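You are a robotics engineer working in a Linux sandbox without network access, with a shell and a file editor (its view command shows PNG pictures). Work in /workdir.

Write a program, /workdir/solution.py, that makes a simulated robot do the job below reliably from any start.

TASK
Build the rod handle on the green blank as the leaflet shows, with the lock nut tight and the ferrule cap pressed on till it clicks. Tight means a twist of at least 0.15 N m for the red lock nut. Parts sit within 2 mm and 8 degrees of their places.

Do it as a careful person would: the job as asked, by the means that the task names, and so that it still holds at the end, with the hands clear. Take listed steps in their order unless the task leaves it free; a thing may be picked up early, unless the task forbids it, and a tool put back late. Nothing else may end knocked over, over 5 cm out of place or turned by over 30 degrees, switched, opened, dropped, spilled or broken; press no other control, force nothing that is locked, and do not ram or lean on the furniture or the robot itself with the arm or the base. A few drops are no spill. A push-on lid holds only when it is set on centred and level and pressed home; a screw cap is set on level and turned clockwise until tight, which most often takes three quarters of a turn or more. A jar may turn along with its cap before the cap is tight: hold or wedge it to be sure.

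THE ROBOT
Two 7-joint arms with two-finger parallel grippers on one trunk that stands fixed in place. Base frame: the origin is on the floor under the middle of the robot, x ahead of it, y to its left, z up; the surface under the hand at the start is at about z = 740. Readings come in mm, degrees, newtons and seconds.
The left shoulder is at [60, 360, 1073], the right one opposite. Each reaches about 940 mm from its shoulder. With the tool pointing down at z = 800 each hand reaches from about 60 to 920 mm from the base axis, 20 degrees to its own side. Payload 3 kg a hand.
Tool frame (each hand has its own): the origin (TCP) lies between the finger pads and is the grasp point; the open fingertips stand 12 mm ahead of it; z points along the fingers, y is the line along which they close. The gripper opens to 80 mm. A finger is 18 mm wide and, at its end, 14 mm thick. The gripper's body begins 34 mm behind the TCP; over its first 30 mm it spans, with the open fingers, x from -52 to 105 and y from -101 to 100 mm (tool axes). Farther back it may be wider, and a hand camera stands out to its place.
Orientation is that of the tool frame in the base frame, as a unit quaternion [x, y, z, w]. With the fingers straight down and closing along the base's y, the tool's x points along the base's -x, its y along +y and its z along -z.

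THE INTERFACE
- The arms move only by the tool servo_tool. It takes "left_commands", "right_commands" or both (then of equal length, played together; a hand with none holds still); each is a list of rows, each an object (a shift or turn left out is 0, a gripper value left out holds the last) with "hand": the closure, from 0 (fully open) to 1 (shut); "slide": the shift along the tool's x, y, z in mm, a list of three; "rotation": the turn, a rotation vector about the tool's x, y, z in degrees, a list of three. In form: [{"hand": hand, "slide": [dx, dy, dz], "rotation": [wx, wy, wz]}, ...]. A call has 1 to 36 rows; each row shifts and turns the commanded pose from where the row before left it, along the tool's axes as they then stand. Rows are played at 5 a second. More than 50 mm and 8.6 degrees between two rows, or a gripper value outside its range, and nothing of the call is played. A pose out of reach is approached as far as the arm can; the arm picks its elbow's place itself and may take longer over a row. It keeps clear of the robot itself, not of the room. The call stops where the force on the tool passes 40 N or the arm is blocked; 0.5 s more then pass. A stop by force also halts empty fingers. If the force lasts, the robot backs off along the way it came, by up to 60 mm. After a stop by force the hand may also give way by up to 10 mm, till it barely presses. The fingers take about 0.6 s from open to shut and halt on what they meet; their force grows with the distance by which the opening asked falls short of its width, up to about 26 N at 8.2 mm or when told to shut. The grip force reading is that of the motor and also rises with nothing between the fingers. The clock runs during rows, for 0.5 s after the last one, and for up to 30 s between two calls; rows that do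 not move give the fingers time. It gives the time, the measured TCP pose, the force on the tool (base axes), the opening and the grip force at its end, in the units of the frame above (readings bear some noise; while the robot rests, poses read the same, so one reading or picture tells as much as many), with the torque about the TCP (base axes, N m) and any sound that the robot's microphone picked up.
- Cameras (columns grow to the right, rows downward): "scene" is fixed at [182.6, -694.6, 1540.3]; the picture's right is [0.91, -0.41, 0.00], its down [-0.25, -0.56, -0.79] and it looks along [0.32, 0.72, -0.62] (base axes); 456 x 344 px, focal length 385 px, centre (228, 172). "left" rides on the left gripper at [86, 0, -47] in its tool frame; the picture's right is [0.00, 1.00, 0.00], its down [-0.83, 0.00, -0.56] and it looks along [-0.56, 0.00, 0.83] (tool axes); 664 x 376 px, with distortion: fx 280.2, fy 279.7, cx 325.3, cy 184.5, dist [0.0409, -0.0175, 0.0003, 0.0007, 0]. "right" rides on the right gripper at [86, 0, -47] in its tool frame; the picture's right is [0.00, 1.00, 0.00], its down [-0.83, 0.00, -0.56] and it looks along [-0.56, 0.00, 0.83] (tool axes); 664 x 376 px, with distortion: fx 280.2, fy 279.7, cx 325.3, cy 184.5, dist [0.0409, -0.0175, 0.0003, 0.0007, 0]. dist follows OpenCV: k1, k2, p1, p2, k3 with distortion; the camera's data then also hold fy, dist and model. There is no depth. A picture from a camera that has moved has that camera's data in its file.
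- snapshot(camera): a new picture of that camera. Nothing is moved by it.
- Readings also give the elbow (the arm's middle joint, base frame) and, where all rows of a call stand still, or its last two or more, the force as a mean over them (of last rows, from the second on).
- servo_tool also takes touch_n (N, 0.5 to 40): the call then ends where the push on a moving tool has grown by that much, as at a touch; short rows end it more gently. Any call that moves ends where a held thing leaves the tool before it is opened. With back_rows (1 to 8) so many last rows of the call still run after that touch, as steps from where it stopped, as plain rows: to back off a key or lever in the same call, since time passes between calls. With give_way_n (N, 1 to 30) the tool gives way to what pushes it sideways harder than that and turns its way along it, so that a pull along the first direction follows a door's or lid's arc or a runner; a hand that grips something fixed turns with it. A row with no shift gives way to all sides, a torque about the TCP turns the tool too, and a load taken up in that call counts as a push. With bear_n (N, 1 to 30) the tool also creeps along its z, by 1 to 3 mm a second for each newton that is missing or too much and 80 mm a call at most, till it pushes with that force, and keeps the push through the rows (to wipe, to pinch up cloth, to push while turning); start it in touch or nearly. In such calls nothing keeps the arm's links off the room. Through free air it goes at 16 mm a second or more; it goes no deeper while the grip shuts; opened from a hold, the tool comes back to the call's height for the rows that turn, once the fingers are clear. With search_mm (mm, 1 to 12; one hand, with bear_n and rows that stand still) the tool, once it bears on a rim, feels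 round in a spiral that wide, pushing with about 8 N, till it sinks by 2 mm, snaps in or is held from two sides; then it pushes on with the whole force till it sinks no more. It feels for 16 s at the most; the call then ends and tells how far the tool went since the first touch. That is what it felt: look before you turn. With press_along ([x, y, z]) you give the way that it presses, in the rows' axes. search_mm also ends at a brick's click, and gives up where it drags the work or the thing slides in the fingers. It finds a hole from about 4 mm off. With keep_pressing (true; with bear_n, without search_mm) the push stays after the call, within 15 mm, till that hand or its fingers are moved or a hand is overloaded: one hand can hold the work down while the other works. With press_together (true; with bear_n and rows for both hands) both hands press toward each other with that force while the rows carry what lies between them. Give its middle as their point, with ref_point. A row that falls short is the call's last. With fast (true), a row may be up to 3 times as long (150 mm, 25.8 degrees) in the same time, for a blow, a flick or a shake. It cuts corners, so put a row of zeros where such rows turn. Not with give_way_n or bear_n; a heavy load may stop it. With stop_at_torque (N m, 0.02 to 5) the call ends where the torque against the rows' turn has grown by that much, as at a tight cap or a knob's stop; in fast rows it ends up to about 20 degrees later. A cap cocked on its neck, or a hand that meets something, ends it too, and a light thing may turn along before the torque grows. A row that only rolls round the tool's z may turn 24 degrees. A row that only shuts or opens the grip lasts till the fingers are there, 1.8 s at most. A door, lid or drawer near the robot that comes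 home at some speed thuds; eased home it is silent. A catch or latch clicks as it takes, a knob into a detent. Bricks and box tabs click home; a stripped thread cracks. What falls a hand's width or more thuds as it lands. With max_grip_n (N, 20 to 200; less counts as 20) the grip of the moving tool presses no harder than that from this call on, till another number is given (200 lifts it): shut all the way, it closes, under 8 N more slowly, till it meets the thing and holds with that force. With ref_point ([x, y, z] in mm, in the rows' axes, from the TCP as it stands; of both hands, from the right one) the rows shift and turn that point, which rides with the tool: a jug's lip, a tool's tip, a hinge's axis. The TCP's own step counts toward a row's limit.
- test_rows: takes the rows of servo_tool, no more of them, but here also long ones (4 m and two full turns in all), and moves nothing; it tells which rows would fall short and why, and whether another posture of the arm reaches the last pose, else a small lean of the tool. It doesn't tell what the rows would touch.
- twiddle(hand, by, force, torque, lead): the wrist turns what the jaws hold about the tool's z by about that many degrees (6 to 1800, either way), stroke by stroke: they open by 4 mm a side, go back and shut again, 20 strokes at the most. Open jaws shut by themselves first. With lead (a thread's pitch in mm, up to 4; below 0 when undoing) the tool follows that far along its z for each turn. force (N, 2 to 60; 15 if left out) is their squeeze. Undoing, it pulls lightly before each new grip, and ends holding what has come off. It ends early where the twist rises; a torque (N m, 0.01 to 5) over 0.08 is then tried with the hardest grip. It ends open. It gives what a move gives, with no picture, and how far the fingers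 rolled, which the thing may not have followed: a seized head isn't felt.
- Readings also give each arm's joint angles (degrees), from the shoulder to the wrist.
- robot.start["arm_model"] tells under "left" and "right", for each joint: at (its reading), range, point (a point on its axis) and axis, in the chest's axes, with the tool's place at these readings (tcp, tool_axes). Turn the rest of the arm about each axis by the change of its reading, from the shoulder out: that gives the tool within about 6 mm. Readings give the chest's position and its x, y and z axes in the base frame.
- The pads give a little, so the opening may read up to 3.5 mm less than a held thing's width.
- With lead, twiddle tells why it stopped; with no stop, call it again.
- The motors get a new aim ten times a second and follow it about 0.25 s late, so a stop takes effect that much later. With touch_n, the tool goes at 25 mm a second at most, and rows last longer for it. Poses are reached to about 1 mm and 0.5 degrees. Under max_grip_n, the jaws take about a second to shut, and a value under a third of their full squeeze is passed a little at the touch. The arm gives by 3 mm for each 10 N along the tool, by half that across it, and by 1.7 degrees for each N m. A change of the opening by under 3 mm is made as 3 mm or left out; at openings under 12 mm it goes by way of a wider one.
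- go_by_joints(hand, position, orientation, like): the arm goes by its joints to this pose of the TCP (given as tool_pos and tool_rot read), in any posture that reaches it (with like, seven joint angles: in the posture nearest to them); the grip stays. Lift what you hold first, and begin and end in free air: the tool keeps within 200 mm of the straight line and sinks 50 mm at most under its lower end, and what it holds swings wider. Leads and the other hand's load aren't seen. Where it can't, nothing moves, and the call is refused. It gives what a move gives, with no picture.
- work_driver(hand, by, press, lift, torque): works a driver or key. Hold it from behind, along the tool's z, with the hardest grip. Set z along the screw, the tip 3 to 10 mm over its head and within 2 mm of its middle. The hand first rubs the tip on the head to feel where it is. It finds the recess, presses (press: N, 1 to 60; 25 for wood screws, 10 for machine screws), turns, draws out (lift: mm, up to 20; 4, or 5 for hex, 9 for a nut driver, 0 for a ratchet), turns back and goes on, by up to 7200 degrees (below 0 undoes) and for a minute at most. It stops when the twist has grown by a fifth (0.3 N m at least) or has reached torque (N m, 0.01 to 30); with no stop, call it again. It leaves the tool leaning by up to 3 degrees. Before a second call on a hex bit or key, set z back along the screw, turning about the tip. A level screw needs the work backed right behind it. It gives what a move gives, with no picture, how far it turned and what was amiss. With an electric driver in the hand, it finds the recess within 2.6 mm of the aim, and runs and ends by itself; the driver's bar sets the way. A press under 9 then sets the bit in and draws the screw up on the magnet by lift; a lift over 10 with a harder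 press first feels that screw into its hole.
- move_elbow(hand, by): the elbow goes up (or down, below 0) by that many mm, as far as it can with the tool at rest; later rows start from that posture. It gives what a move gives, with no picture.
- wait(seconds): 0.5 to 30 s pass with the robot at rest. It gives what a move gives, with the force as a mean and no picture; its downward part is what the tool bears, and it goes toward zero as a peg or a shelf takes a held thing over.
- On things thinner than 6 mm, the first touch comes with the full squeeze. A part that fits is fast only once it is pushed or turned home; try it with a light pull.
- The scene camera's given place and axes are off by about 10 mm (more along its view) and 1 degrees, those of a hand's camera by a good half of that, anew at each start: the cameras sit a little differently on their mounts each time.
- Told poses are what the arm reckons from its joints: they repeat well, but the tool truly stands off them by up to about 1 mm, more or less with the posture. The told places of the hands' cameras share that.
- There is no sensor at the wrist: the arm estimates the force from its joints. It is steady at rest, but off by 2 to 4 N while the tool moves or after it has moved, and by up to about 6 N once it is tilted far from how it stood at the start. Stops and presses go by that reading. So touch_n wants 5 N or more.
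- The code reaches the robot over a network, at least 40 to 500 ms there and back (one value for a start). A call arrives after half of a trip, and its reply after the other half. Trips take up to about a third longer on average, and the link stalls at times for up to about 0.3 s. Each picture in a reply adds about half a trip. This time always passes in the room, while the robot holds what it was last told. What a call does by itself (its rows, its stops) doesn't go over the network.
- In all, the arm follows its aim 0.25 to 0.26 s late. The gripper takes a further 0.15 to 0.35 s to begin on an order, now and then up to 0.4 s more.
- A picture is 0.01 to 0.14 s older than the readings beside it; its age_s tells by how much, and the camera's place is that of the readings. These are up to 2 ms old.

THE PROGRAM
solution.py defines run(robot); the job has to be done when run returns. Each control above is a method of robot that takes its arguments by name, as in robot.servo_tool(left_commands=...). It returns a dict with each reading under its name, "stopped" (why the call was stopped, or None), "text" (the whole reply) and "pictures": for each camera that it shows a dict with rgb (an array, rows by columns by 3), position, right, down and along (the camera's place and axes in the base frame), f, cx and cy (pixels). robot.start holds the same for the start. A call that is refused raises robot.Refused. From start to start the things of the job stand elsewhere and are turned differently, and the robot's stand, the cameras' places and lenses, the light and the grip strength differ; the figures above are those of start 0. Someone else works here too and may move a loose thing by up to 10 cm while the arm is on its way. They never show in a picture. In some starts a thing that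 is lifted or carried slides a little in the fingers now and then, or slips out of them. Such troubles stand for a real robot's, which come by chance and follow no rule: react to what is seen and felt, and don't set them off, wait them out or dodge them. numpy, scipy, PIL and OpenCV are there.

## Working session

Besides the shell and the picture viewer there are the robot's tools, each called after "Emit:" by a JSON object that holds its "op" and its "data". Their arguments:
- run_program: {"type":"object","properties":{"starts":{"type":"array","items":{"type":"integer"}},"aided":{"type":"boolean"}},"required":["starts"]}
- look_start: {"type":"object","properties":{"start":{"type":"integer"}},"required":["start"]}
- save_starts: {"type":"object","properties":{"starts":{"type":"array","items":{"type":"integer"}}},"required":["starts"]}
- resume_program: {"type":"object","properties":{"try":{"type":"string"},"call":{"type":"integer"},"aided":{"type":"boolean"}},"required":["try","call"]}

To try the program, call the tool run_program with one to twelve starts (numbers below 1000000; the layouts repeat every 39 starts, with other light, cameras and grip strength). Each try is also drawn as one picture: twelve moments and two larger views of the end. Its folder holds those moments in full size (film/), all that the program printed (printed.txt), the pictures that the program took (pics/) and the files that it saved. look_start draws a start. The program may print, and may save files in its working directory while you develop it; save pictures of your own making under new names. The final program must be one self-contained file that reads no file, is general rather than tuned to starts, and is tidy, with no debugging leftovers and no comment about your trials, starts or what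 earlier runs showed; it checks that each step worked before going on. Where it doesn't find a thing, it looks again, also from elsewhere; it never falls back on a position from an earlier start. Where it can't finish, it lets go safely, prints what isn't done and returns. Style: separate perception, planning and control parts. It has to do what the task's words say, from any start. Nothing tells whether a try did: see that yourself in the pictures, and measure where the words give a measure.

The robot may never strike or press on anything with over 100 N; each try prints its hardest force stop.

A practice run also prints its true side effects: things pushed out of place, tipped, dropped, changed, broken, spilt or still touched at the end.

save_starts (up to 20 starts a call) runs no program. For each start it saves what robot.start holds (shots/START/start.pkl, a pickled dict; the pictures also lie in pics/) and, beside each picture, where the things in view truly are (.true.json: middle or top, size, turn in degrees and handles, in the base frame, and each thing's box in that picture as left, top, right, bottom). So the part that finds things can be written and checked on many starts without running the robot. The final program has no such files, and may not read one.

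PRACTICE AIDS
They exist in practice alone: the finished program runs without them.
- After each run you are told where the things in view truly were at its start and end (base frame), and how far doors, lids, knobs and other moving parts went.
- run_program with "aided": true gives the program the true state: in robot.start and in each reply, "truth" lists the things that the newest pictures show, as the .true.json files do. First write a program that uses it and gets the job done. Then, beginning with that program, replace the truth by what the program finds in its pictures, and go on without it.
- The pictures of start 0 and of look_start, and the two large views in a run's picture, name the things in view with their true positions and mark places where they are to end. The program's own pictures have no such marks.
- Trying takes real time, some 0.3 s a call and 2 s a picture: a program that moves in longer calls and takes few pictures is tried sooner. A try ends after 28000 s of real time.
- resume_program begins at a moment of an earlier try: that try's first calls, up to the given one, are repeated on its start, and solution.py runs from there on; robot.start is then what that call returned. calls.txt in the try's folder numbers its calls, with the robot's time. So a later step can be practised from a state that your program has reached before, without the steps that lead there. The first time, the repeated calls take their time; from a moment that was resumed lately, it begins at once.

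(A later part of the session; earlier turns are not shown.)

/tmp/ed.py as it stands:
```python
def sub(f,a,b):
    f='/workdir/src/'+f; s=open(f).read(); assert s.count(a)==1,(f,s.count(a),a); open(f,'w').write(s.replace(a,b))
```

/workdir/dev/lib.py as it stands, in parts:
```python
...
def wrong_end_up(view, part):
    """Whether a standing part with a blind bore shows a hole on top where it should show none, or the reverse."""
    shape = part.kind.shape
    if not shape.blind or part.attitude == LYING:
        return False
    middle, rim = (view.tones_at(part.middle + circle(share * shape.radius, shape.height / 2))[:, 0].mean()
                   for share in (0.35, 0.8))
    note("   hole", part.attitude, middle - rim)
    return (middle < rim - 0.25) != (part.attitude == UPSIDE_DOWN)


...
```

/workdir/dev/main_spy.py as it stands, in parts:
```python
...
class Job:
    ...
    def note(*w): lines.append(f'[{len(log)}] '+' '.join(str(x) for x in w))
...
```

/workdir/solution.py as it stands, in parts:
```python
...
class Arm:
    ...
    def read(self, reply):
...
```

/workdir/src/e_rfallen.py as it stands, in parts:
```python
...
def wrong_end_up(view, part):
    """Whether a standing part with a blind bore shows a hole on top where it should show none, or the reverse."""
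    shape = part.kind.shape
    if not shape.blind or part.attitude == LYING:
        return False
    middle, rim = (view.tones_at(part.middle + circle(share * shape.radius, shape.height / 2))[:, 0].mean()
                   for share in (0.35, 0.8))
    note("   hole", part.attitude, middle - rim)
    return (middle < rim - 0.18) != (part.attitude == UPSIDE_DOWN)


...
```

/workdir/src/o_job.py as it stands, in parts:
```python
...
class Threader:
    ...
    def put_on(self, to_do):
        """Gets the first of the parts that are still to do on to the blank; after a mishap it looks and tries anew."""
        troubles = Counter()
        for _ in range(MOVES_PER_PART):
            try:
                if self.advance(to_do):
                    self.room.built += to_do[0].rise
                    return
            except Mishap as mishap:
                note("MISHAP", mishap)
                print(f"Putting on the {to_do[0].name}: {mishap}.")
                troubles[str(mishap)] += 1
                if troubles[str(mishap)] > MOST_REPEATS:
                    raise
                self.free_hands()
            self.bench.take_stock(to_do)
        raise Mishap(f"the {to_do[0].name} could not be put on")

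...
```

```bash
cd /workdir
cat > /tmp/e4.py <<'E'
from ed import sub
sub('e_rfallen.py','rim - 0.25','rim - 0.18')
sub('o_job.py','''                note("MISHAP", mishap)
''','''                note("MISHAP", mishap)
                print(f"Putting on the {to_do[0].name}: {mishap}.")
''')
sub('p_fasten.py','''            note("MISHAP", mishap)
''','''            note("MISHAP", mishap)
            print(f"Tightening the lock nut: {mishap}.")
''')
E
cd /tmp && python3 e4.py; cd /workdir; cat > dev/final.py <<'E'
import glob,re,ast,collections,builtins
txt='\n\n'.join(open(p).read().rstrip('\n')+'\n' for p in sorted(glob.glob('/workdir/src/[a-y]_*.py')))
txt=''.join(l for l in txt.splitlines(True) if not re.match(r'\s*note\(',l))
open('/workdir/solution.py','w').write(txt)
T=ast.parse(txt); loads=collections.Counter(); defs=set()
for n in ast.walk(T):
    if isinstance(n,ast.Name): (loads.update([n.id]) if isinstance(n.ctx,ast.Load) else defs.add(n.id))
    elif isinstance(n,ast.Attribute): (loads.update([n.attr]) if isinstance(n.ctx,ast.Load) else defs.add(n.attr))
    elif isinstance(n,(ast.FunctionDef,ast.ClassDef)): defs.add(n.name)
    elif isinstance(n,ast.alias): defs.add(n.asname or n.name)
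    elif isinstance(n,ast.arg): defs.add(n.arg)
    elif isinstance(n,ast.ExceptHandler) and n.name: defs.add(n.name)
print('unused',sorted(d for d in defs if not loads[d]))
print('undefined',sorted({n.id for n in ast.walk(T) if isinstance(n,ast.Name)}-defs-set(dir(builtins))))
for f in ast.walk(T):
    if isinstance(f,ast.FunctionDef):
        st={n.id for n in ast.walk(f) if isinstance(n,ast.Name) and isinstance(n.ctx,ast.Store)}|{a.arg for a in f.args.args}
        ld={n.id for n in ast.walk(f) if isinstance(n,ast.Name) and isinstance(n.ctx,ast.Load)}
        if st-ld-{'_','self'}: print('unused in',f.name,st-ld-{'_','self'})
L=txt.splitlines(); print(len(L),'lines; over 120:',sum(len(l)>120 for l in L))
E
python3 dev/final.py; grep -n '.\{121,\}' src/*.py | grep -v 'note(' | cut -c5-
```

```text
unused ['_', '__doc__', '__init__', 'run']
undefined []
unused in outline {'eye'}
2158 lines; over 120: 18
e_parts.py:94:                                  lambda n, view, _: view.pose.inverse().times(pose.shifted([n[0], n[1], 0])), [3, 3], reaches)
e_rfallen.py:99:    """A part that the view shows from near by, fitted anew; it keeps its attitude unless another fits by that factor better."""
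e_rfallen.py:102:    merits = [merit(view, fit) * (doubt if fit.attitude == part.attitude else 1.0) * (0.5 if wrong_end_up(view, fit) else 1.0)
e_rfallen.py:174:    finds = [replace(find, score=find.score * 0.7 ** sum(other.kind is find.kind and overlap(find, other) for other in absent))
e_rfallen.py:185:    """The loose parts of the wanted kinds; where standing ones are lacking, fallen ones are looked for in the region."""
f_held.py:28:    numbers, _ = fit_outlines([(view, BareBlank(bare_from))], lambda n, *_: view.pose.inverse().times(place(n)), [0.7, 0.7])
h_chain.py:16:FOREARM_BALLS = np.array([(0, 0, 52), (0, 40, 52), (0, 80, 50), (50, 78, 45), (100, 75, 40), (150, 50, 48), (200, 20, 55),
i_room.py:60:        gap = np.minimum(gap, prism_distance(np.cos(BACKDROP_LEAN) * self.backdrop[row, column] - 2, height - BACKDROP_HEIGHT))
j_routes.py:41:    count = max(np.linalg.norm(second.p - first.p, axis=1).max() / step, np.degrees(np.linalg.norm(turns, axis=1).max()) / angle)
j_routes.py:57:    lowest = np.minimum((carried(HAND_BALLS[:, :3], p, R)[..., 2] - HAND_BALLS[:, 3]).min(axis=1), p[:, 2] - max(hang, 15))
j_routes.py:88:    costs = ((np.array([way.cost for way in ways]) + 6 * failures)[index] + 6 * shortage(hand_gap[index], 15) + 5 * shortage(arm_gap, 30)
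j_routes.py:95:    """Whether the arm touches nothing as it goes by its joints to the route's top, from that posture or the parked one."""
k_plans.py:34:    along = {UPRIGHT: kind.hold, LYING: min(kind.hold, kind.shape.height - 4), UPSIDE_DOWN: kind.shape.height - kind.hold}
l_handle.py:25:    ways = [Way(side_poses(room, height, heading, tilt), cost) for heading in HEADINGS for tilt, cost in ((-80, 0.0), (-72, 1.0))]
l_handle.py:40:            routes = plan_routes(turner, room, room.columns(), turns, 42.0, neighbour=holder.chain.balls(hold.work_joints))
n_bench.py:90:        """Looks down on the blank from three sides, fits the camera's mount and the blank's foot, and says if they fit."""
o_job.py:101:        """Sets the held part on a free spot, in the first of the attitudes that the arm can manage, and gives it back."""
o_job.py:197:        """Whether a part of that kind is at its place on the blank; one that is too high or too low is put right first."""
```

```bash
cd /workdir && ls src dev && cat /tmp/ed.py; grep -n '.\{121,\}' src/*.py | grep -v 'note('
```

```text
dev:
__pycache__
base.py
build.py
butt.py
cal.pkl
close.py
close2.py
fall.py
feas.py
final.py
kin.py
layouts.pkl
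lib.py
lib_old.py
main_collect.py
main_spy.py
main_x.py
mont.py
moved.py
peerdata.py
py
refcal.pkl
refcal2.pkl
slips.py
stand.py
util.py
w_drop.py
w_flip.py
w_full.py
w_rec.py
w_x.py

src:
a_head.py
b_shapes.py
c_view.py
d_fixture.py
e_parts.py
e_rfallen.py
f_held.py
h_chain.py
i_room.py
j_routes.py
k_plans.py
l_handle.py
m_arm.py
n_bench.py
o_job.py
p_fasten.py
y_run.py
def sub(f,a,b):
    f='/workdir/src/'+f; s=open(f).read(); assert s.count(a)==1,(f,s.count(a),a); open(f,'w').write(s.replace(a,b))
src/e_parts.py:94:                                  lambda n, view, _: view.pose.inverse().times(pose.shifted([n[0], n[1], 0])), [3, 3], reaches)
src/e_rfallen.py:99:    """A part that the view shows from near by, fitted anew; it keeps its attitude unless another fits by that factor better."""
src/e_rfallen.py:102:    merits = [merit(view, fit) * (doubt if fit.attitude == part.attitude else 1.0) * (0.5 if wrong_end_up(view, fit) else 1.0)
src/e_rfallen.py:174:    finds = [replace(find, score=find.score * 0.7 ** sum(other.kind is find.kind and overlap(find, other) for other in absent))
src/e_rfallen.py:185:    """The loose parts of the wanted kinds; where standing ones are lacking, fallen ones are looked for in the region."""
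src/f_held.py:28:    numbers, _ = fit_outlines([(view, BareBlank(bare_from))], lambda n, *_: view.pose.inverse().times(place(n)), [0.7, 0.7])
src/h_chain.py:16:FOREARM_BALLS = np.array([(0, 0, 52), (0, 40, 52), (0, 80, 50), (50, 78, 45), (100, 75, 40), (150, 50, 48), (200, 20, 55),
src/i_room.py:60:        gap = np.minimum(gap, prism_distance(np.cos(BACKDROP_LEAN) * self.backdrop[row, column] - 2, height - BACKDROP_HEIGHT))
src/j_routes.py:41:    count = max(np.linalg.norm(second.p - first.p, axis=1).max() / step, np.degrees(np.linalg.norm(turns, axis=1).max()) / angle)
src/j_routes.py:57:    lowest = np.minimum((carried(HAND_BALLS[:, :3], p, R)[..., 2] - HAND_BALLS[:, 3]).min(axis=1), p[:, 2] - max(hang, 15))
src/j_routes.py:88:    costs = ((np.array([way.cost for way in ways]) + 6 * failures)[index] + 6 * shortage(hand_gap[index], 15) + 5 * shortage(arm_gap, 30)
src/j_routes.py:95:    """Whether the arm touches nothing as it goes by its joints to the route's top, from that posture or the parked one."""
src/k_plans.py:34:    along = {UPRIGHT: kind.hold, LYING: min(kind.hold, kind.shape.height - 4), UPSIDE_DOWN: kind.shape.height - kind.hold}
src/l_handle.py:25:    ways = [Way(side_poses(room, height, heading, tilt), cost) for heading in HEADINGS for tilt, cost in ((-80, 0.0), (-72, 1.0))]
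src/l_handle.py:40:            routes = plan_routes(turner, room, room.columns(), turns, 42.0, neighbour=holder.chain.balls(hold.work_joints))
src/n_bench.py:90:        """Looks down on the blank from three sides, fits the camera's mount and the blank's foot, and says if they fit."""
src/o_job.py:101:        """Sets the held part on a free spot, in the first of the attitudes that the arm can manage, and gives it back."""
src/o_job.py:197:        """Whether a part of that kind is at its place on the blank; one that is too high or too low is put right first."""
```

```bash
cd /workdir && cat solution.py | sed -n 1,760p
```

```text
"""Builds the rod handle of the leaflet on the green blank.

Lengths are in mm and angles in degrees; places are in the robot's base frame unless noted.
"""
from collections import Counter, namedtuple
from contextlib import contextmanager, suppress
from copy import copy
from dataclasses import dataclass, replace
from functools import cached_property, partial
from itertools import islice

import cv2
import numpy as np
from scipy.optimize import least_squares
from scipy.spatial.distance import cdist
from scipy.spatial.transform import Rotation

# ======================================================================================
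# Geometry
# ======================================================================================

UP = np.array([0.0, 0.0, 1.0])
FINGERS_DOWN = np.diag([-1.0, 1.0, -1.0])
TABLE_Z = 740.0


def unit(v):
    v = np.asarray(v, float)
    return v / np.maximum(np.linalg.norm(v, axis=-1, keepdims=True), 1e-9)


def turn(vector):
    """The rotation matrix of a rotation vector in degrees."""
    return cv2.Rodrigues(np.radians(np.asarray(vector, float)))[0]


def turn_vector(matrix):
    return np.degrees(Rotation.from_matrix(matrix).as_rotvec())


def tool_axes(yaw, tilt=0.0):
    """Fingers down, then tilted about the closing line (below 0: camera low), then yawed."""
    return turn([0, 0, yaw]) @ turn([0, tilt, 0]) @ FINGERS_DOWN


def axes_along(axis):
    """A rotation that takes z to the given direction by the shortest way."""
    cross = np.cross(UP, axis)
    angle = np.degrees(np.arctan2(np.linalg.norm(cross), axis[2]))
    return turn(angle * (unit(cross) if np.linalg.norm(cross) > 1e-6 else np.array([1.0, 0, 0])))


class Pose(namedtuple("Pose", "p R")):
    """A place and an orientation."""

    def apply(self, points):
        return np.asarray(points, float) @ self.R.T + self.p

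    def local(self, points):
        return (np.asarray(points, float) - self.p) @ self.R

    def times(self, other):
        return Pose(self.apply(other.p), self.R @ other.R)

    def inverse(self):
        return Pose(-self.p @ self.R, self.R.T)

    def shifted(self, shift):
        return Pose(self.p + shift, self.R)

    def toward(self, other, share):
        return Pose(self.p + share * (other.p - self.p), self.R @ turn(share * turn_vector(self.R.T @ other.R)))

    def distance(self, other):
        """How far the other pose is shifted and turned."""
        return np.linalg.norm(other.p - self.p), np.linalg.norm(turn_vector(self.R.T @ other.R))


def circle(radius, z, count=24):
    angle = np.linspace(0, 2 * np.pi, count, endpoint=False)
    return np.c_[radius * np.cos(angle), radius * np.sin(angle), np.full(count, z)]


def standing(x, y, z, yaw=0.0):
    return Pose(np.array([x, y, z], float), turn([0, 0, yaw]))


# ======================================================================================
# The things of the job
# ======================================================================================

OUTLINE_SPACING = 1.6


@dataclass(frozen=True)
class Turned:
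    """A turned shape: (height, radius) from its foot up, and the radius of its bore."""
    profile: tuple
    bore: float = 0.0
    blind: bool = False

    @property
    def height(self):
        return self.profile[-1][0]

    @property
    def radius(self):
        return max(r for _, r in self.profile)

    def radius_at(self, z):
        return np.interp(z, *zip(*self.profile))

    @cached_property
    def hull(self):
        """Points on the circles where the profile bends."""
        return np.vstack([circle(radius, z, 16) for z, radius in self.profile])

    @cached_property
    def reversible(self):
        """Whether it is the same either way up."""
        return not self.blind and all(abs(self.radius_at(self.height - z) - r) < 0.1 for z, r in self.profile)

    @cached_property
    def lying_pitch(self):
        """The angle between its axis and the vertical when it lies on its side."""
        centred = self.hull - self.height / 2 * UP
        return max(np.arange(85, 100, 0.1), key=lambda pitch: (centred @ turn([0, pitch, 0])[2]).min())

    def hides(self, points, eye):
        """Which points the shape hides from the eye (all in the shape's own frame)."""
        steps = np.geomspace(0.8, 1.3 * max(self.height, 2 * self.radius), 24)
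        path = points[:, None] + steps[:, None] * unit(eye - points)[:, None]
        r, z = np.hypot(path[..., 0], path[..., 1]), path[..., 2]
        hollow = 0.0 if self.blind else self.bore + 0.1
        return ((z > 0.05) & (z < self.height - 0.05) & (r >= hollow) & (r < self.radius_at(z) - 0.1)).any(axis=1)

    @cached_property
    def rims(self):
        """The points and directions of the circles where two faces meet, those faces' normals, and if it shows."""
        corners = np.array([(0.0, self.bore), *self.profile, (self.height, 0.0 if self.blind else self.bore)])
        after = unit(np.roll(corners, -1, axis=0) - corners)
        rims = []
        for (z, r), first, second in zip(corners, np.roll(after, 1, axis=0), after):
            angle = np.linspace(0, 2 * np.pi, int(2 * np.pi * r / OUTLINE_SPACING), endpoint=False)[:, None]
            out = np.cos(angle) * [1, 0, 0] + np.sin(angle) * [0, 1, 0]
            beside_wider = ((np.linalg.norm(corners - (z, r), axis=1) < 1.7) & (corners[:, 1] > r)).any()
            shows = first @ second < 0.78 and not beside_wider
            rims.append((r * out + z * UP, np.cross(UP, out), first[0] * out - first[1] * UP,
                         second[0] * out - second[1] * UP, np.full(len(angle), shows)))
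        return [np.concatenate(values) for values in zip(*rims)]

    def outline(self, eye):
        """Points and directions of the edges that are seen from the eye."""
        points, directions, first, second, shows = self.rims
        first, second = (((eye - points) * normals).sum(axis=1) > 0 for normals in (first, second))
        edge = (first != second) | (first & shows)
        points, directions = [points[edge]], [directions[edge]]
        away, bearing = np.hypot(eye[0], eye[1]), np.arctan2(eye[1], eye[0])
        for (z0, r0), (z1, r1) in zip(self.profile, self.profile[1:]):
            if z1 - z0 < 2.5:
                continue
            grazing = (r0 + (r1 - r0) / (z1 - z0) * (eye[2] - z0)) / max(away, 1e-6)
            if abs(grazing) >= 1:
                continue
            seen_length = (z1 - z0) * away / np.hypot(away, eye[2] - z1)
            share = np.linspace(0, 1, int(seen_length / OUTLINE_SPACING) + 2)[1:-1, None]
            for angle in bearing + np.array([1, -1]) * np.arccos(grazing):
                low, high = (np.array([r * np.cos(angle), r * np.sin(angle), z]) for z, r in ((z0, r0), (z1, r1)))
                points.append(low + share * (high - low))
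                directions.append(0 * share + unit(high - low))
        points, directions = np.vstack(points), np.vstack(directions)
        seen = ~self.hides(points, eye)
        return points[seen], directions[seen]


class Plate:
    """The square plate that carries the blank."""
    half, height = 54.8, 8.0

    def outline(self, eye, spacing=3.0):
        along = np.arange(5 - self.half, self.half - 4, spacing)[:, None]
        points, directions = [], []
        for out in np.array([[1.0, 0, 0], [0, 1, 0], [-1, 0, 0], [0, -1, 0]]):
            direction = np.cross(UP, out)
            z = 0.0 if eye @ out > self.half else self.height
            points.append(self.half * out + along * direction + z * UP)
            directions.append(0 * along + direction)
        return np.vstack(points), np.vstack(directions)


@dataclass(frozen=True)
class BareBlank:
    """The blank from some height over the table up to its tip."""
    start: float

    def outline(self, eye):
        length = BLANK_HEIGHT - self.start
        rod = Turned(((0, BLANK_RADIUS), (length - 1.5, BLANK_RADIUS), (length, BLANK_RADIUS - 1.5)))
        points, directions = rod.outline(eye - self.start * UP)
        keep = points[:, 2] > 1
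        return points[keep] + self.start * UP, directions[keep]


@dataclass(frozen=True)
class Threaded:
    """A part on the blank, where its bore is filled and some of it is hidden."""
    shape: Turned

    def shows(self, points, eye):
        if self.shape.blind:
            return np.ones(len(points), bool)
        filling = Turned(((0, self.shape.bore), (self.shape.height + 50, self.shape.bore)))
        return (np.hypot(points[:, 0], points[:, 1]) > self.shape.bore + 0.5) & ~filling.hides(points, eye)

    def outline(self, eye):
        points, directions = self.shape.outline(eye)
        shows = self.shows(points, eye)
        return points[shows], directions[shows]


@dataclass(frozen=True)
class Pads:
    """The dark finger pads' front and back edges on the camera's side, in the tool's frame."""
    opening: float

    def outline(self, eye=None):
        front = np.c_[np.full(14, 8.8), np.linspace(2, 7.5, 14), np.full(14, 9.0)]
        back = np.c_[np.full(18, 8.8), np.full(18, 9.45), np.linspace(-6, 6, 18)]
        points = np.vstack([front, back]) + [0, self.opening / 2, 0]
        directions = np.repeat([[0, 1.0, 0], [0, 0, -1.0]], [14, 18], axis=0)
        return np.vstack([points, points * [1, -1, 1]]), np.vstack([directions, directions * [1, 1, -1]])


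PLATE = Plate()
BLANK_HEIGHT, BLANK_RADIUS, CHUCK_HEIGHT = 271.0, 5.85, 26.0


@dataclass(frozen=True)
class Kind:
    """A kind of part.

    tone and leeway: the colour of its top against the table's wood (see tones) and how much that varies;
    hold: the height of the grip over its foot; rise: how much it adds to the handle.
    """
    name: str
    shape: Turned
    tone: tuple
    leeway: tuple
    hold: float
    rise: float
    shiny: bool = False


def ring(radius, height, bevel, bore=6.3):
    return Turned(((0, radius - bevel), (bevel, radius), (height - bevel, radius), (height, radius - bevel)), bore)


BUTT = Kind("rubber butt ring", Turned(((0, 16), (3, 17), (15, 17), (18, 16)), 6.4),
            (-0.63, -0.21, -0.32), (0.3, 0.1, 0.13), hold=16, rise=18)
PALE = Kind("pale cork ring", ring(16, 12.7, 0.3), (0.23, -0.03, 0.07), (0.17, 0.07, 0.12), hold=14.5, rise=12.7)
DARK = Kind("dark cork ring", PALE.shape, (-0.63, 0.11, -0.06), (0.3, 0.1, 0.12), hold=14.5, rise=12.7)
TRIM = Kind("gold trim ring", ring(15, 8, 0.8), (0, 0.04, 0.54), (0.45, 0.12, 0.2), hold=14.5, rise=8, shiny=True)
SEAT = Kind("reel seat", Turned(((0, 13), (0.5, 13.5), (14.5, 13.5), (16, 12), (16.01, 10.8), (42, 10.8), (42.01, 9.5),
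                                 (73, 9.5), (74, 8.7)), 6.3),
            (-0.5, -0.15, -0.25), (0.45, 0.12, 0.15), hold=60, rise=42, shiny=True)
HOOD = Kind("sliding hood", ring(13.5, 13, 1.0, bore=10.0), (0.3, -0.19, -0.27), (0.45, 0.1, 0.15),
            hold=14.5, rise=13, shiny=True)
NUT = Kind("red lock nut", ring(14, 13, 0.7, bore=10.0), (-0.6, 0.85, -0.05), (0.6, 0.35, 0.22), hold=14.5, rise=19)
GRIP = Kind("tapered fore grip", Turned(((0, 12.8), (2, 14.5), (32.5, 11), (34, 10)), 6.3),
            (-0.64, -0.17, -0.28), (0.3, 0.11, 0.14), hold=22, rise=34)
CHECK = Kind("winding check", Turned(((0, 10.4), (0.6, 11), (5.5, 11), (9, 7.7)), 6.3),
             (-0.2, 0.07, 0.45), (0.5, 0.13, 0.24), hold=14.5, rise=9)
CAP = Kind("yellow ferrule cap", Turned(((0, 9), (0.5, 9.4), (15, 9.4), (18, 7.5)), 6.1, blind=True),
           (0.08, -0.04, 0.96), (0.35, 0.1, 0.25), hold=17, rise=0)
LEAFLET_ORDER = (BUTT, PALE, DARK, PALE, PALE, DARK, PALE, TRIM, SEAT, HOOD, NUT, GRIP, CHECK, CAP)
KINDS = tuple(dict.fromkeys(LEAFLET_ORDER))
NUT_TRAVEL, CAP_DEPTH = 6.0, 11.0  # how far the loose nut rests over its seat, and how deep the loose cap sits


# ======================================================================================
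# Perception: pictures and edges
# ======================================================================================


def tones(rgb):
    """Brightness, red over green and green over blue, as logarithms."""
    r, g, b = np.moveaxis(np.log(np.asarray(rgb, np.float32) + 8), -1, 0)
    return np.stack([(r + g + b) / 3, r - g, g - b], axis=-1)


def paleness(tone):
    return -(tone[..., 1] + tone[..., 2])


def camera_pose(picture):
    axes = np.array([picture["right"], picture["down"], picture["along"]], float).T
    return Pose(np.array(picture["position"], float), Rotation.from_matrix(axes).as_matrix())


class View:
    """A hand camera's picture with the camera's pose and the fingers that stand in it."""

    def __init__(self, picture, tool, opening, mount):
        self.tool, self.opening = tool, opening
        self.set_mount(mount)
        self.focal = np.array([picture["f"], picture.get("fy", picture["f"])], float)
        self.centre = np.array([picture["cx"], picture["cy"]], float)
        self.dist = np.array(picture.get("dist", np.zeros(5)), float)
        self.image = cv2.GaussianBlur(np.asarray(picture["rgb"], np.float32), (0, 0), 0.6)
        self.size = np.array(self.image.shape[1::-1])
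        level = cv2.GaussianBlur(self.image.mean(axis=2), (0, 0), 2.0)[..., None] + 30
        self.slope = [cv2.Sobel(self.image, cv2.CV_32F, *d, scale=1 / 8) / level for d in ((1, 0), (0, 1))]

    def set_mount(self, mount):
        """Takes the camera to sit at this pose in the tool's frame."""
        self.mount, self.pose = mount, self.tool.times(mount)
        vars(self).pop("uncovered", None)

    @cached_property
    def tones(self):
        """Each pixel's tones less those of the wood around it."""
        found = tones(self.image)
        coarse = cv2.resize(found, None, fx=0.25, fy=0.25, interpolation=cv2.INTER_AREA)
        warm = paleness(coarse) < -0.35
        usual = np.median(coarse[warm] if warm.any() else coarse.reshape(-1, 3), axis=0)
        wood = (np.abs(coarse - usual) < (0.6, 0.1, 0.13)).all(axis=2).astype(np.float32)[..., None]
        total, share = cv2.GaussianBlur(wood * coarse, (0, 0), 8), cv2.GaussianBlur(wood, (0, 0), 8)[..., None]
        return found - cv2.resize((total + 0.02 * usual) / (share + 0.02), tuple(self.size))

    @cached_property
    def uncovered(self):
        """1 at the pixels that lie clear of the fingers, of the picture's rim and of what was covered, else 0."""
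        mask = np.pad(np.ones(self.size[::-1] - 4, np.float32), 2)
        for low, high in self.fingers(4.0):
            self.cover(self.tool.apply(np.where(list(np.ndindex(2, 2, 2)), high, low)), mask)
        return mask

    def cover(self, points, mask=None):
        """Marks the pixels as covered that a convex thing with these corners takes up."""
        points = points[self.pose.local(points)[:, 2] > 15]
        if len(points):
            hull = cv2.convexHull(self.project(points).astype(np.int32))
            cv2.fillConvexPoly(self.uncovered if mask is None else mask, hull, 0)

    def fingers(self, margin):
        """Opposite corners of the boxes that hold the fingers, in the tool's frame."""
        return [np.array([[-9 - margin, side * (self.opening / 2 - margin), -34],
< truncated lines 348-452 >
...e numbers and, for each sighting, the
    share of its outline that lies on edges.
    """
    spread = np.asarray(spread, float)
    numbers = np.zeros(len(spread)) if start is None else np.array(start, float)
    support = np.zeros(len(sightings))
    for reach in reaches:
        marks = []
        for index, (view, shape) in enumerate(sightings):
            pose = place(numbers, view, shape)
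            points, directions = seen_outline(view, shape, view.pose.times(pose))
            if len(points) >= 8:
                uv, normals = view.trace(pose.apply(points), directions @ pose.R.T)
                offsets, contrast = view.nearest_edges(uv, normals, reach)
                marks.append(Marks(index, points, uv + offsets[:, None] * normals, normals, edge_weight(contrast)))
        if not marks:
            break

        def misses(values):
            return [((sightings[m.index][0].pixels(place(values, *sightings[m.index]).apply(m.points)) - m.edges)
                     * m.normals).sum(axis=1) for m in marks]

        miss = np.concatenate(misses(numbers))
        slopes = np.array([(np.concatenate(misses(numbers + step)) - miss) / 0.01
                           for step in 0.01 * np.eye(len(numbers))]).T
        change = np.zeros(len(numbers))
        for tolerance in np.geomspace(reach, max(0.25 * reach, 0.4), 5):
            weight = np.concatenate([m.weight for m in marks]) / (1 + ((miss + slopes @ change) / tolerance) ** 2) ** 2
            normal = slopes.T @ (weight[:, None] * slopes) + np.diag(spread ** -2.0)
            change = -np.linalg.solve(normal, slopes.T @ (weight * miss) + numbers / spread ** 2)
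        numbers = numbers + change
        for m, miss in zip(marks, misses(numbers)):
            support[m.index] = np.mean(m.weight * np.exp(-0.5 * (miss / 0.6) ** 2))
    return numbers, support


# ======================================================================================
# Perception: the plate, the blank and the cameras' mounts
# ======================================================================================

MAP_STEP = 2.0
MAP_X, MAP_Y = np.arange(220.0, 1000, MAP_STEP), np.arange(-960.0, 900, MAP_STEP)


def map_place(row, column):
    return np.array([MAP_X[0] + row * MAP_STEP, MAP_Y[0] + column * MAP_STEP])


def map_pixels(view, height):
    """The view's pixel for each cell of the map, laid on a level plane at that height over the table."""
    return view.project(np.stack(np.broadcast_arrays(MAP_X[:, None], MAP_Y[None, :], TABLE_Z + height), axis=-1))


def table_map(view, height):
    """The view's tones laid out on a level plane over the table, and where it sees that plane."""
    uv = map_pixels(view, height)
    return view.sample(uv, view.tones), view.sample(uv, view.uncovered)[..., 0] > 0.99


def ring_mean(values, inner, outer):
    span = np.arange(-int(outer / MAP_STEP), int(outer / MAP_STEP) + 1) * MAP_STEP
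    radius = np.hypot(span[:, None], span[None, :])
    ring = ((radius >= inner) & (radius <= outer)).astype(np.float32)
    return cv2.filter2D(values.astype(np.float32), -1, ring / ring.sum(), borderType=cv2.BORDER_CONSTANT)


def find_plate(view):
    """The plate's pose and how sure that is: a grey square with a bright middle and wood all round."""
    tone, seen = table_map(view, PLATE.height)
    grey, wood = seen & (paleness(tone) > 0.36), seen & (np.abs(paleness(tone)) < 0.22)
    score = ring_mean(grey & (tone[..., 0] < 0.35), 30, 52) * ring_mean(wood, 82, 100) * ring_mean(grey, 0, 52)
    x, y = map_place(*np.unravel_index(score.argmax(), score.shape))
    shifts = shift_grid(12, 2.0)
    trials = [(outline_scores(view, PLATE, standing(x, y, TABLE_Z, yaw), shifts), yaw) for yaw in range(-45, 45, 3)]
    scores, yaw = max(trials, key=lambda trial: trial[0].max())
    x, y, _ = shifts[scores.argmax()] + (x, y, 0)

    def place(numbers):
        return standing(x + numbers[0], y + numbers[1], TABLE_Z + numbers[2], yaw + numbers[3])

    numbers, support = fit_outlines([(view, PLATE)], lambda n, v, _: v.pose.inverse().times(place(n)), [3, 3, 6, 3])
    return place(numbers), min(score.max(), support[0])


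def shift_by_pads(views):
    """Roughly how far the camera sits off its told place, from where the dark pads show."""
    shifts = (shift_grid(20, 1.25) + np.arange(-30, 31, 2.5)[:, None, None] * UP).reshape(-1, 3)
    scores = np.zeros(len(shifts))
    for view in views:
        points, directions = (values[::3] for values in Pads(view.opening).outline())
        tool = view.mount.inverse()
        _, outward = view.trace(tool.apply(points), directions @ tool.R.T)
        uv = view.pixels(tool.apply(points) - shifts[:, None])
        outside, inside = (tones(view.sample(uv + step * outward))[..., 0] for step in (2.5, -2.5))
        scores += np.minimum(outside - inside, 0.8).mean(axis=1)
    return shifts[scores.argmax()]


def calibrate(views, plate):
    """The camera's true pose in the tool's frame, the blank's foot, and how well the views agree with both.

    The views show the pads, the plate and the bare blank from several sides.
    """
    told = views[0].mount

    def mount(numbers):
        return told.times(Pose(numbers[:3], turn(numbers[3:6])))

    def foot(numbers):
        return Pose(plate.p * [1, 1, 0] + [numbers[6], numbers[7], TABLE_Z], plate.R @ turn([0, 0, numbers[8]]))

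    def place(numbers, view, shape):
        return view.tool.times(mount(numbers)).inverse().times(view.tool if isinstance(shape, Pads) else foot(numbers))

    def adopt(numbers):
        for view in views:
            view.set_mount(mount(numbers))

    spread = np.array([8, 8, 12, 0.7, 0.7, 0.7, 10, 10, 2.0])
    rough = np.r_[shift_by_pads(views), np.zeros(6)]
    adopt(rough)
    marks = []
    for view in views:
        pads = Pads(view.opening)
        marks += [(view, pads, point, view.project(view.tool.apply(point))) for point in pads.outline()[0][[0, -1]]]
        for shape, point, step in ((PLATE, PLATE.height * UP, 1.0), (BareBlank(150.0), BLANK_HEIGHT * UP, 0.6)):
            if view.sees(foot(rough).apply(point)):
                shifts = shift_grid(20, step)
                shift = shifts[outline_scores(view, shape, foot(rough), shifts).argmax()]
                marks.append((view, shape, point, view.project(foot(rough).apply(point) + shift)))

    def misses(numbers):
        return np.concatenate([view.pixels(place(numbers, view, shape).apply(point)) - uv
                               for view, shape, point, uv in marks] + [numbers / spread])

    numbers = least_squares(misses, rough, loss="soft_l1").x
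    sightings = [(view, shape) for view in views for shape in (Pads(view.opening), PLATE, BareBlank(CHUCK_HEIGHT + 10))]
    for reaches in ((6.0, 4.0, 3.0), (2.0, 1.5)):
        adopt(numbers)
        numbers, support = fit_outlines(sightings, place, spread, reaches, start=numbers)
    adopt(numbers)
    return mount(numbers), foot(numbers), support.reshape(-1, 3)


# ======================================================================================
# Perception: the loose parts
# ======================================================================================

FAINT_SCORE, SURE_SCORE = 0.3, 0.38
UPRIGHT, LYING, UPSIDE_DOWN = 0, 90, 180


@dataclass(eq=False)
class Part:
    """A loose part: the pose of its foot, with z along its axis, and how well the pictures bear it out."""
    kind: Kind
    pose: Pose
    score: float = 0.0

    @property
    def middle(self):
        return self.pose.apply(self.kind.shape.height / 2 * UP)

    @property
    def attitude(self):
        return (UPSIDE_DOWN, LYING, UPRIGHT)[round(1 + self.pose.R[2, 2])]

    def reversed(self):
        """The part in the same place with its ends changed over."""
        return replace(self, pose=self.pose.times(Pose(self.kind.shape.height * UP, turn([180, 0, 0]))))

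    def directed_like(self, other):
        """The part with its axis the same way as the other's, where its shape leaves that open."""
        opposed = self.pose.R[:, 2] @ other.pose.R[:, 2] < -0.5
        return self.reversed() if opposed and self.kind.shape.reversible else self


def likeness(kind, tone):
    """From 0 to 1, how much tones look like the kind's top."""
    match = np.exp(-0.5 * (((tone - np.float32(kind.tone)) / np.float32(kind.leeway)) ** 2).sum(axis=-1))
    return np.maximum(match, 0.8 * np.clip((tone[..., 0] - 0.35) / 0.15, 0, 1)) if kind.shiny else match


def darkness(tone):
    return np.clip((-tone[..., 0] - 0.2) / 0.7, 0, 1)


def woodness(tone):
    """From 0 to 1, how much tones look like wood, lit or in shade."""
    return np.exp(-0.5 * ((tone[..., 1:] / (0.09, 0.14)) ** 2).sum(axis=-1)) * np.clip((tone[..., 0] + 1.1) / 0.5, 0, 1)


def top_radii(shape):
    """The radii between which a part's top shows its own colour."""
    outer, inner = shape.profile[-1][1], 0.0 if shape.blind else shape.bore
    return inner + 0.3 * (outer - inner), inner + 0.75 * (outer - inner)


def likely_places(view, kinds):
    """Where the view shows a ring of some kind's colour and size, with a dark hole if it has one."""
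    maps = {height: table_map(view, height) for height in {round(kind.shape.height) for kind in kinds}}
    for kind in kinds:
        tone, seen = maps[round(kind.shape.height)]
        like, (inner, outer), rim = likeness(kind, tone) * seen, top_radii(kind.shape), kind.shape.radius
        score = ring_mean(like, inner - 0.8, outer + 0.8) * ring_mean(woodness(tone) * seen, rim + 4, rim + 12)
        if not kind.shape.blind:
            score *= ring_mean(darkness(tone), 0, 3)
        rows, columns = np.nonzero((score == cv2.dilate(score, np.ones((13, 13)))) & (score > 0.04))
        for i in np.argsort(-score[rows, columns])[:LEAFLET_ORDER.count(kind) + 3]:
            yield kind, standing(*map_place(rows[i], columns[i]), TABLE_Z)


def colour_score(view, kind, pose):
    """From 0 to 1, how well the colours at and around a standing part agree with its kind."""
    shape = kind.shape
    top = np.vstack([circle(radius, shape.height) for radius in top_radii(shape)])
    score = np.sqrt(np.mean(likeness(kind, view.tones_at(pose.apply(top)))))
    if not shape.blind:
        score *= 0.2 + 0.8 * np.max(darkness(view.tones_at(pose.apply(circle(0.5 * shape.bore, shape.height, 8)))))
    around = np.vstack([circle(r + 4.5, z) for z, r in (shape.profile[0], shape.profile[-1])])
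    eye = pose.local(view.pose.p)
    grown = Turned(tuple((z, r + 3) for z, r in shape.profile))
    around = around[~grown.hides(around, eye) & ~grown.hides(around, 2 * around - eye)]
    return score * (0.3 + 0.7 * np.mean(woodness(view.tones_at(pose.apply(around))))) if len(around) else score


def shows_part(view, kind, pose):
    points = pose.apply(np.vstack([circle(r, z, 8) for z, r in (kind.shape.profile[0], kind.shape.profile[-1])]))
    return view.sample(view.project(points), view.uncovered).mean() > 0.8


def measure_part(views, kind, pose, reaches=(2.5, 1.5)):
    """A standing part near the pose, fitted to the views that show it, and scored by the best two."""
    views = [view for view in views if shows_part(view, kind, pose)]
    if not views:
        return Part(kind, pose, 0.0)
    shift, support = fit_outlines([(view, kind.shape) for view in views],
                                  lambda n, view, _: view.pose.inverse().times(pose.shifted([n[0], n[1], 0])), [3, 3], reaches)
    pose = pose.shifted([*shift, 0])
    scores = sorted(np.sqrt(share) * colour_score(view, kind, pose) for view, share in zip(views, support))
    return Part(kind, pose, float(np.mean(scores[-2:])))


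def find_standing(views, kinds):
    """The standing parts that the views show, likeliest first; of two at one place only the likelier."""
    tried = []
    for view in views:
        for kind, pose in likely_places(view, kinds):
            if not any(part.kind is kind and part.pose.distance(pose)[0] < 4 for part in tried):
                tried.append(measure_part(views, kind, pose))
    parts = []
    for part in sorted(tried, key=lambda part: -part.score):
        if part.score > FAINT_SCORE and not any(explains(better, part, views) for better in parts):
            parts.append(part)
    return parts


def explains(better, part, views):
    """Whether a part may be no more than another reading of a better one."""
    if np.linalg.norm(part.pose.p - better.pose.p) < part.kind.shape.radius + better.kind.shape.radius - 4:
        return True
    tops = np.array([thing.pose.apply(thing.kind.shape.height * UP) for thing in (better, part)])
    in_line = any(shows_part(view, part.kind, part.pose) and np.linalg.norm(np.subtract(*view.project(tops))) < 7
                  for view in views)
    return in_line and part.score < 0.75 * better.score


def cover_fixture(view, foot, built):
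    """Keeps the blank, and what is built on it up to that height, out of the search for parts."""
    for radius, low, high in ((24, 8, CHUCK_HEIGHT), (18, CHUCK_HEIGHT, built), (7.5, built, BLANK_HEIGHT)):
        for z0, z1 in zip(np.linspace(low, high, 5), np.linspace(low, high, 5)[1:]):
            view.cover(foot.apply(np.vstack([circle(radius, z, 12) for z in (z0, z1)])))


def find_backdrop(views, foot):
    """The map's cells at and behind the foot of whatever stands pale and wide at the back: leaflets and the wall."""
    pale, wood = np.zeros((2, len(MAP_X), len(MAP_Y)), bool)
    for view in views:
        tone, seen = table_map(view, 0.0)
        pale |= seen & (paleness(tone) > 0.3)
        wood |= seen & (woodness(tone) > 0.5)
    standing_there = (pale & ~wood & (MAP_X[:, None] > foot.p[0] + 70)).astype(np.uint8)
    standing_there = cv2.morphologyEx(standing_there, cv2.MORPH_OPEN, np.ones((2, 27), np.uint8))
    return np.maximum.accumulate(cv2.dilate(standing_there, np.ones((3, 5), np.uint8)), axis=0) > 0


# ======================================================================================
# Perception: parts in any attitude
# ======================================================================================

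CLOSE_SCORE = 0.25


def ground_at(foot, place):
    """The point of the table or of the plate under a place."""
    on_plate = np.abs(foot.local(place)[:2]).max() < PLATE.half
    return np.array([place[0], place[1], TABLE_Z + on_plate * PLATE.height])


def resting_pose(shape, ground, attitude, heading):
    """The pose of a shape that rests with its middle over a point of the ground."""
    R = turn([0, 0, heading]) @ turn([0, shape.lying_pitch if attitude == LYING else attitude, 0])
    return Pose(ground - shape.height / 2 * R[:, 2] * [1, 1, 0] - (shape.hull @ R[2]).min() * UP, R)


def settled(part, foot):
    """The part as it comes to rest when it is let go."""
    x, y, _ = part.pose.R[:, 2]
    pose = resting_pose(part.kind.shape, ground_at(foot, part.middle), part.attitude, np.degrees(np.arctan2(y, x)))
```

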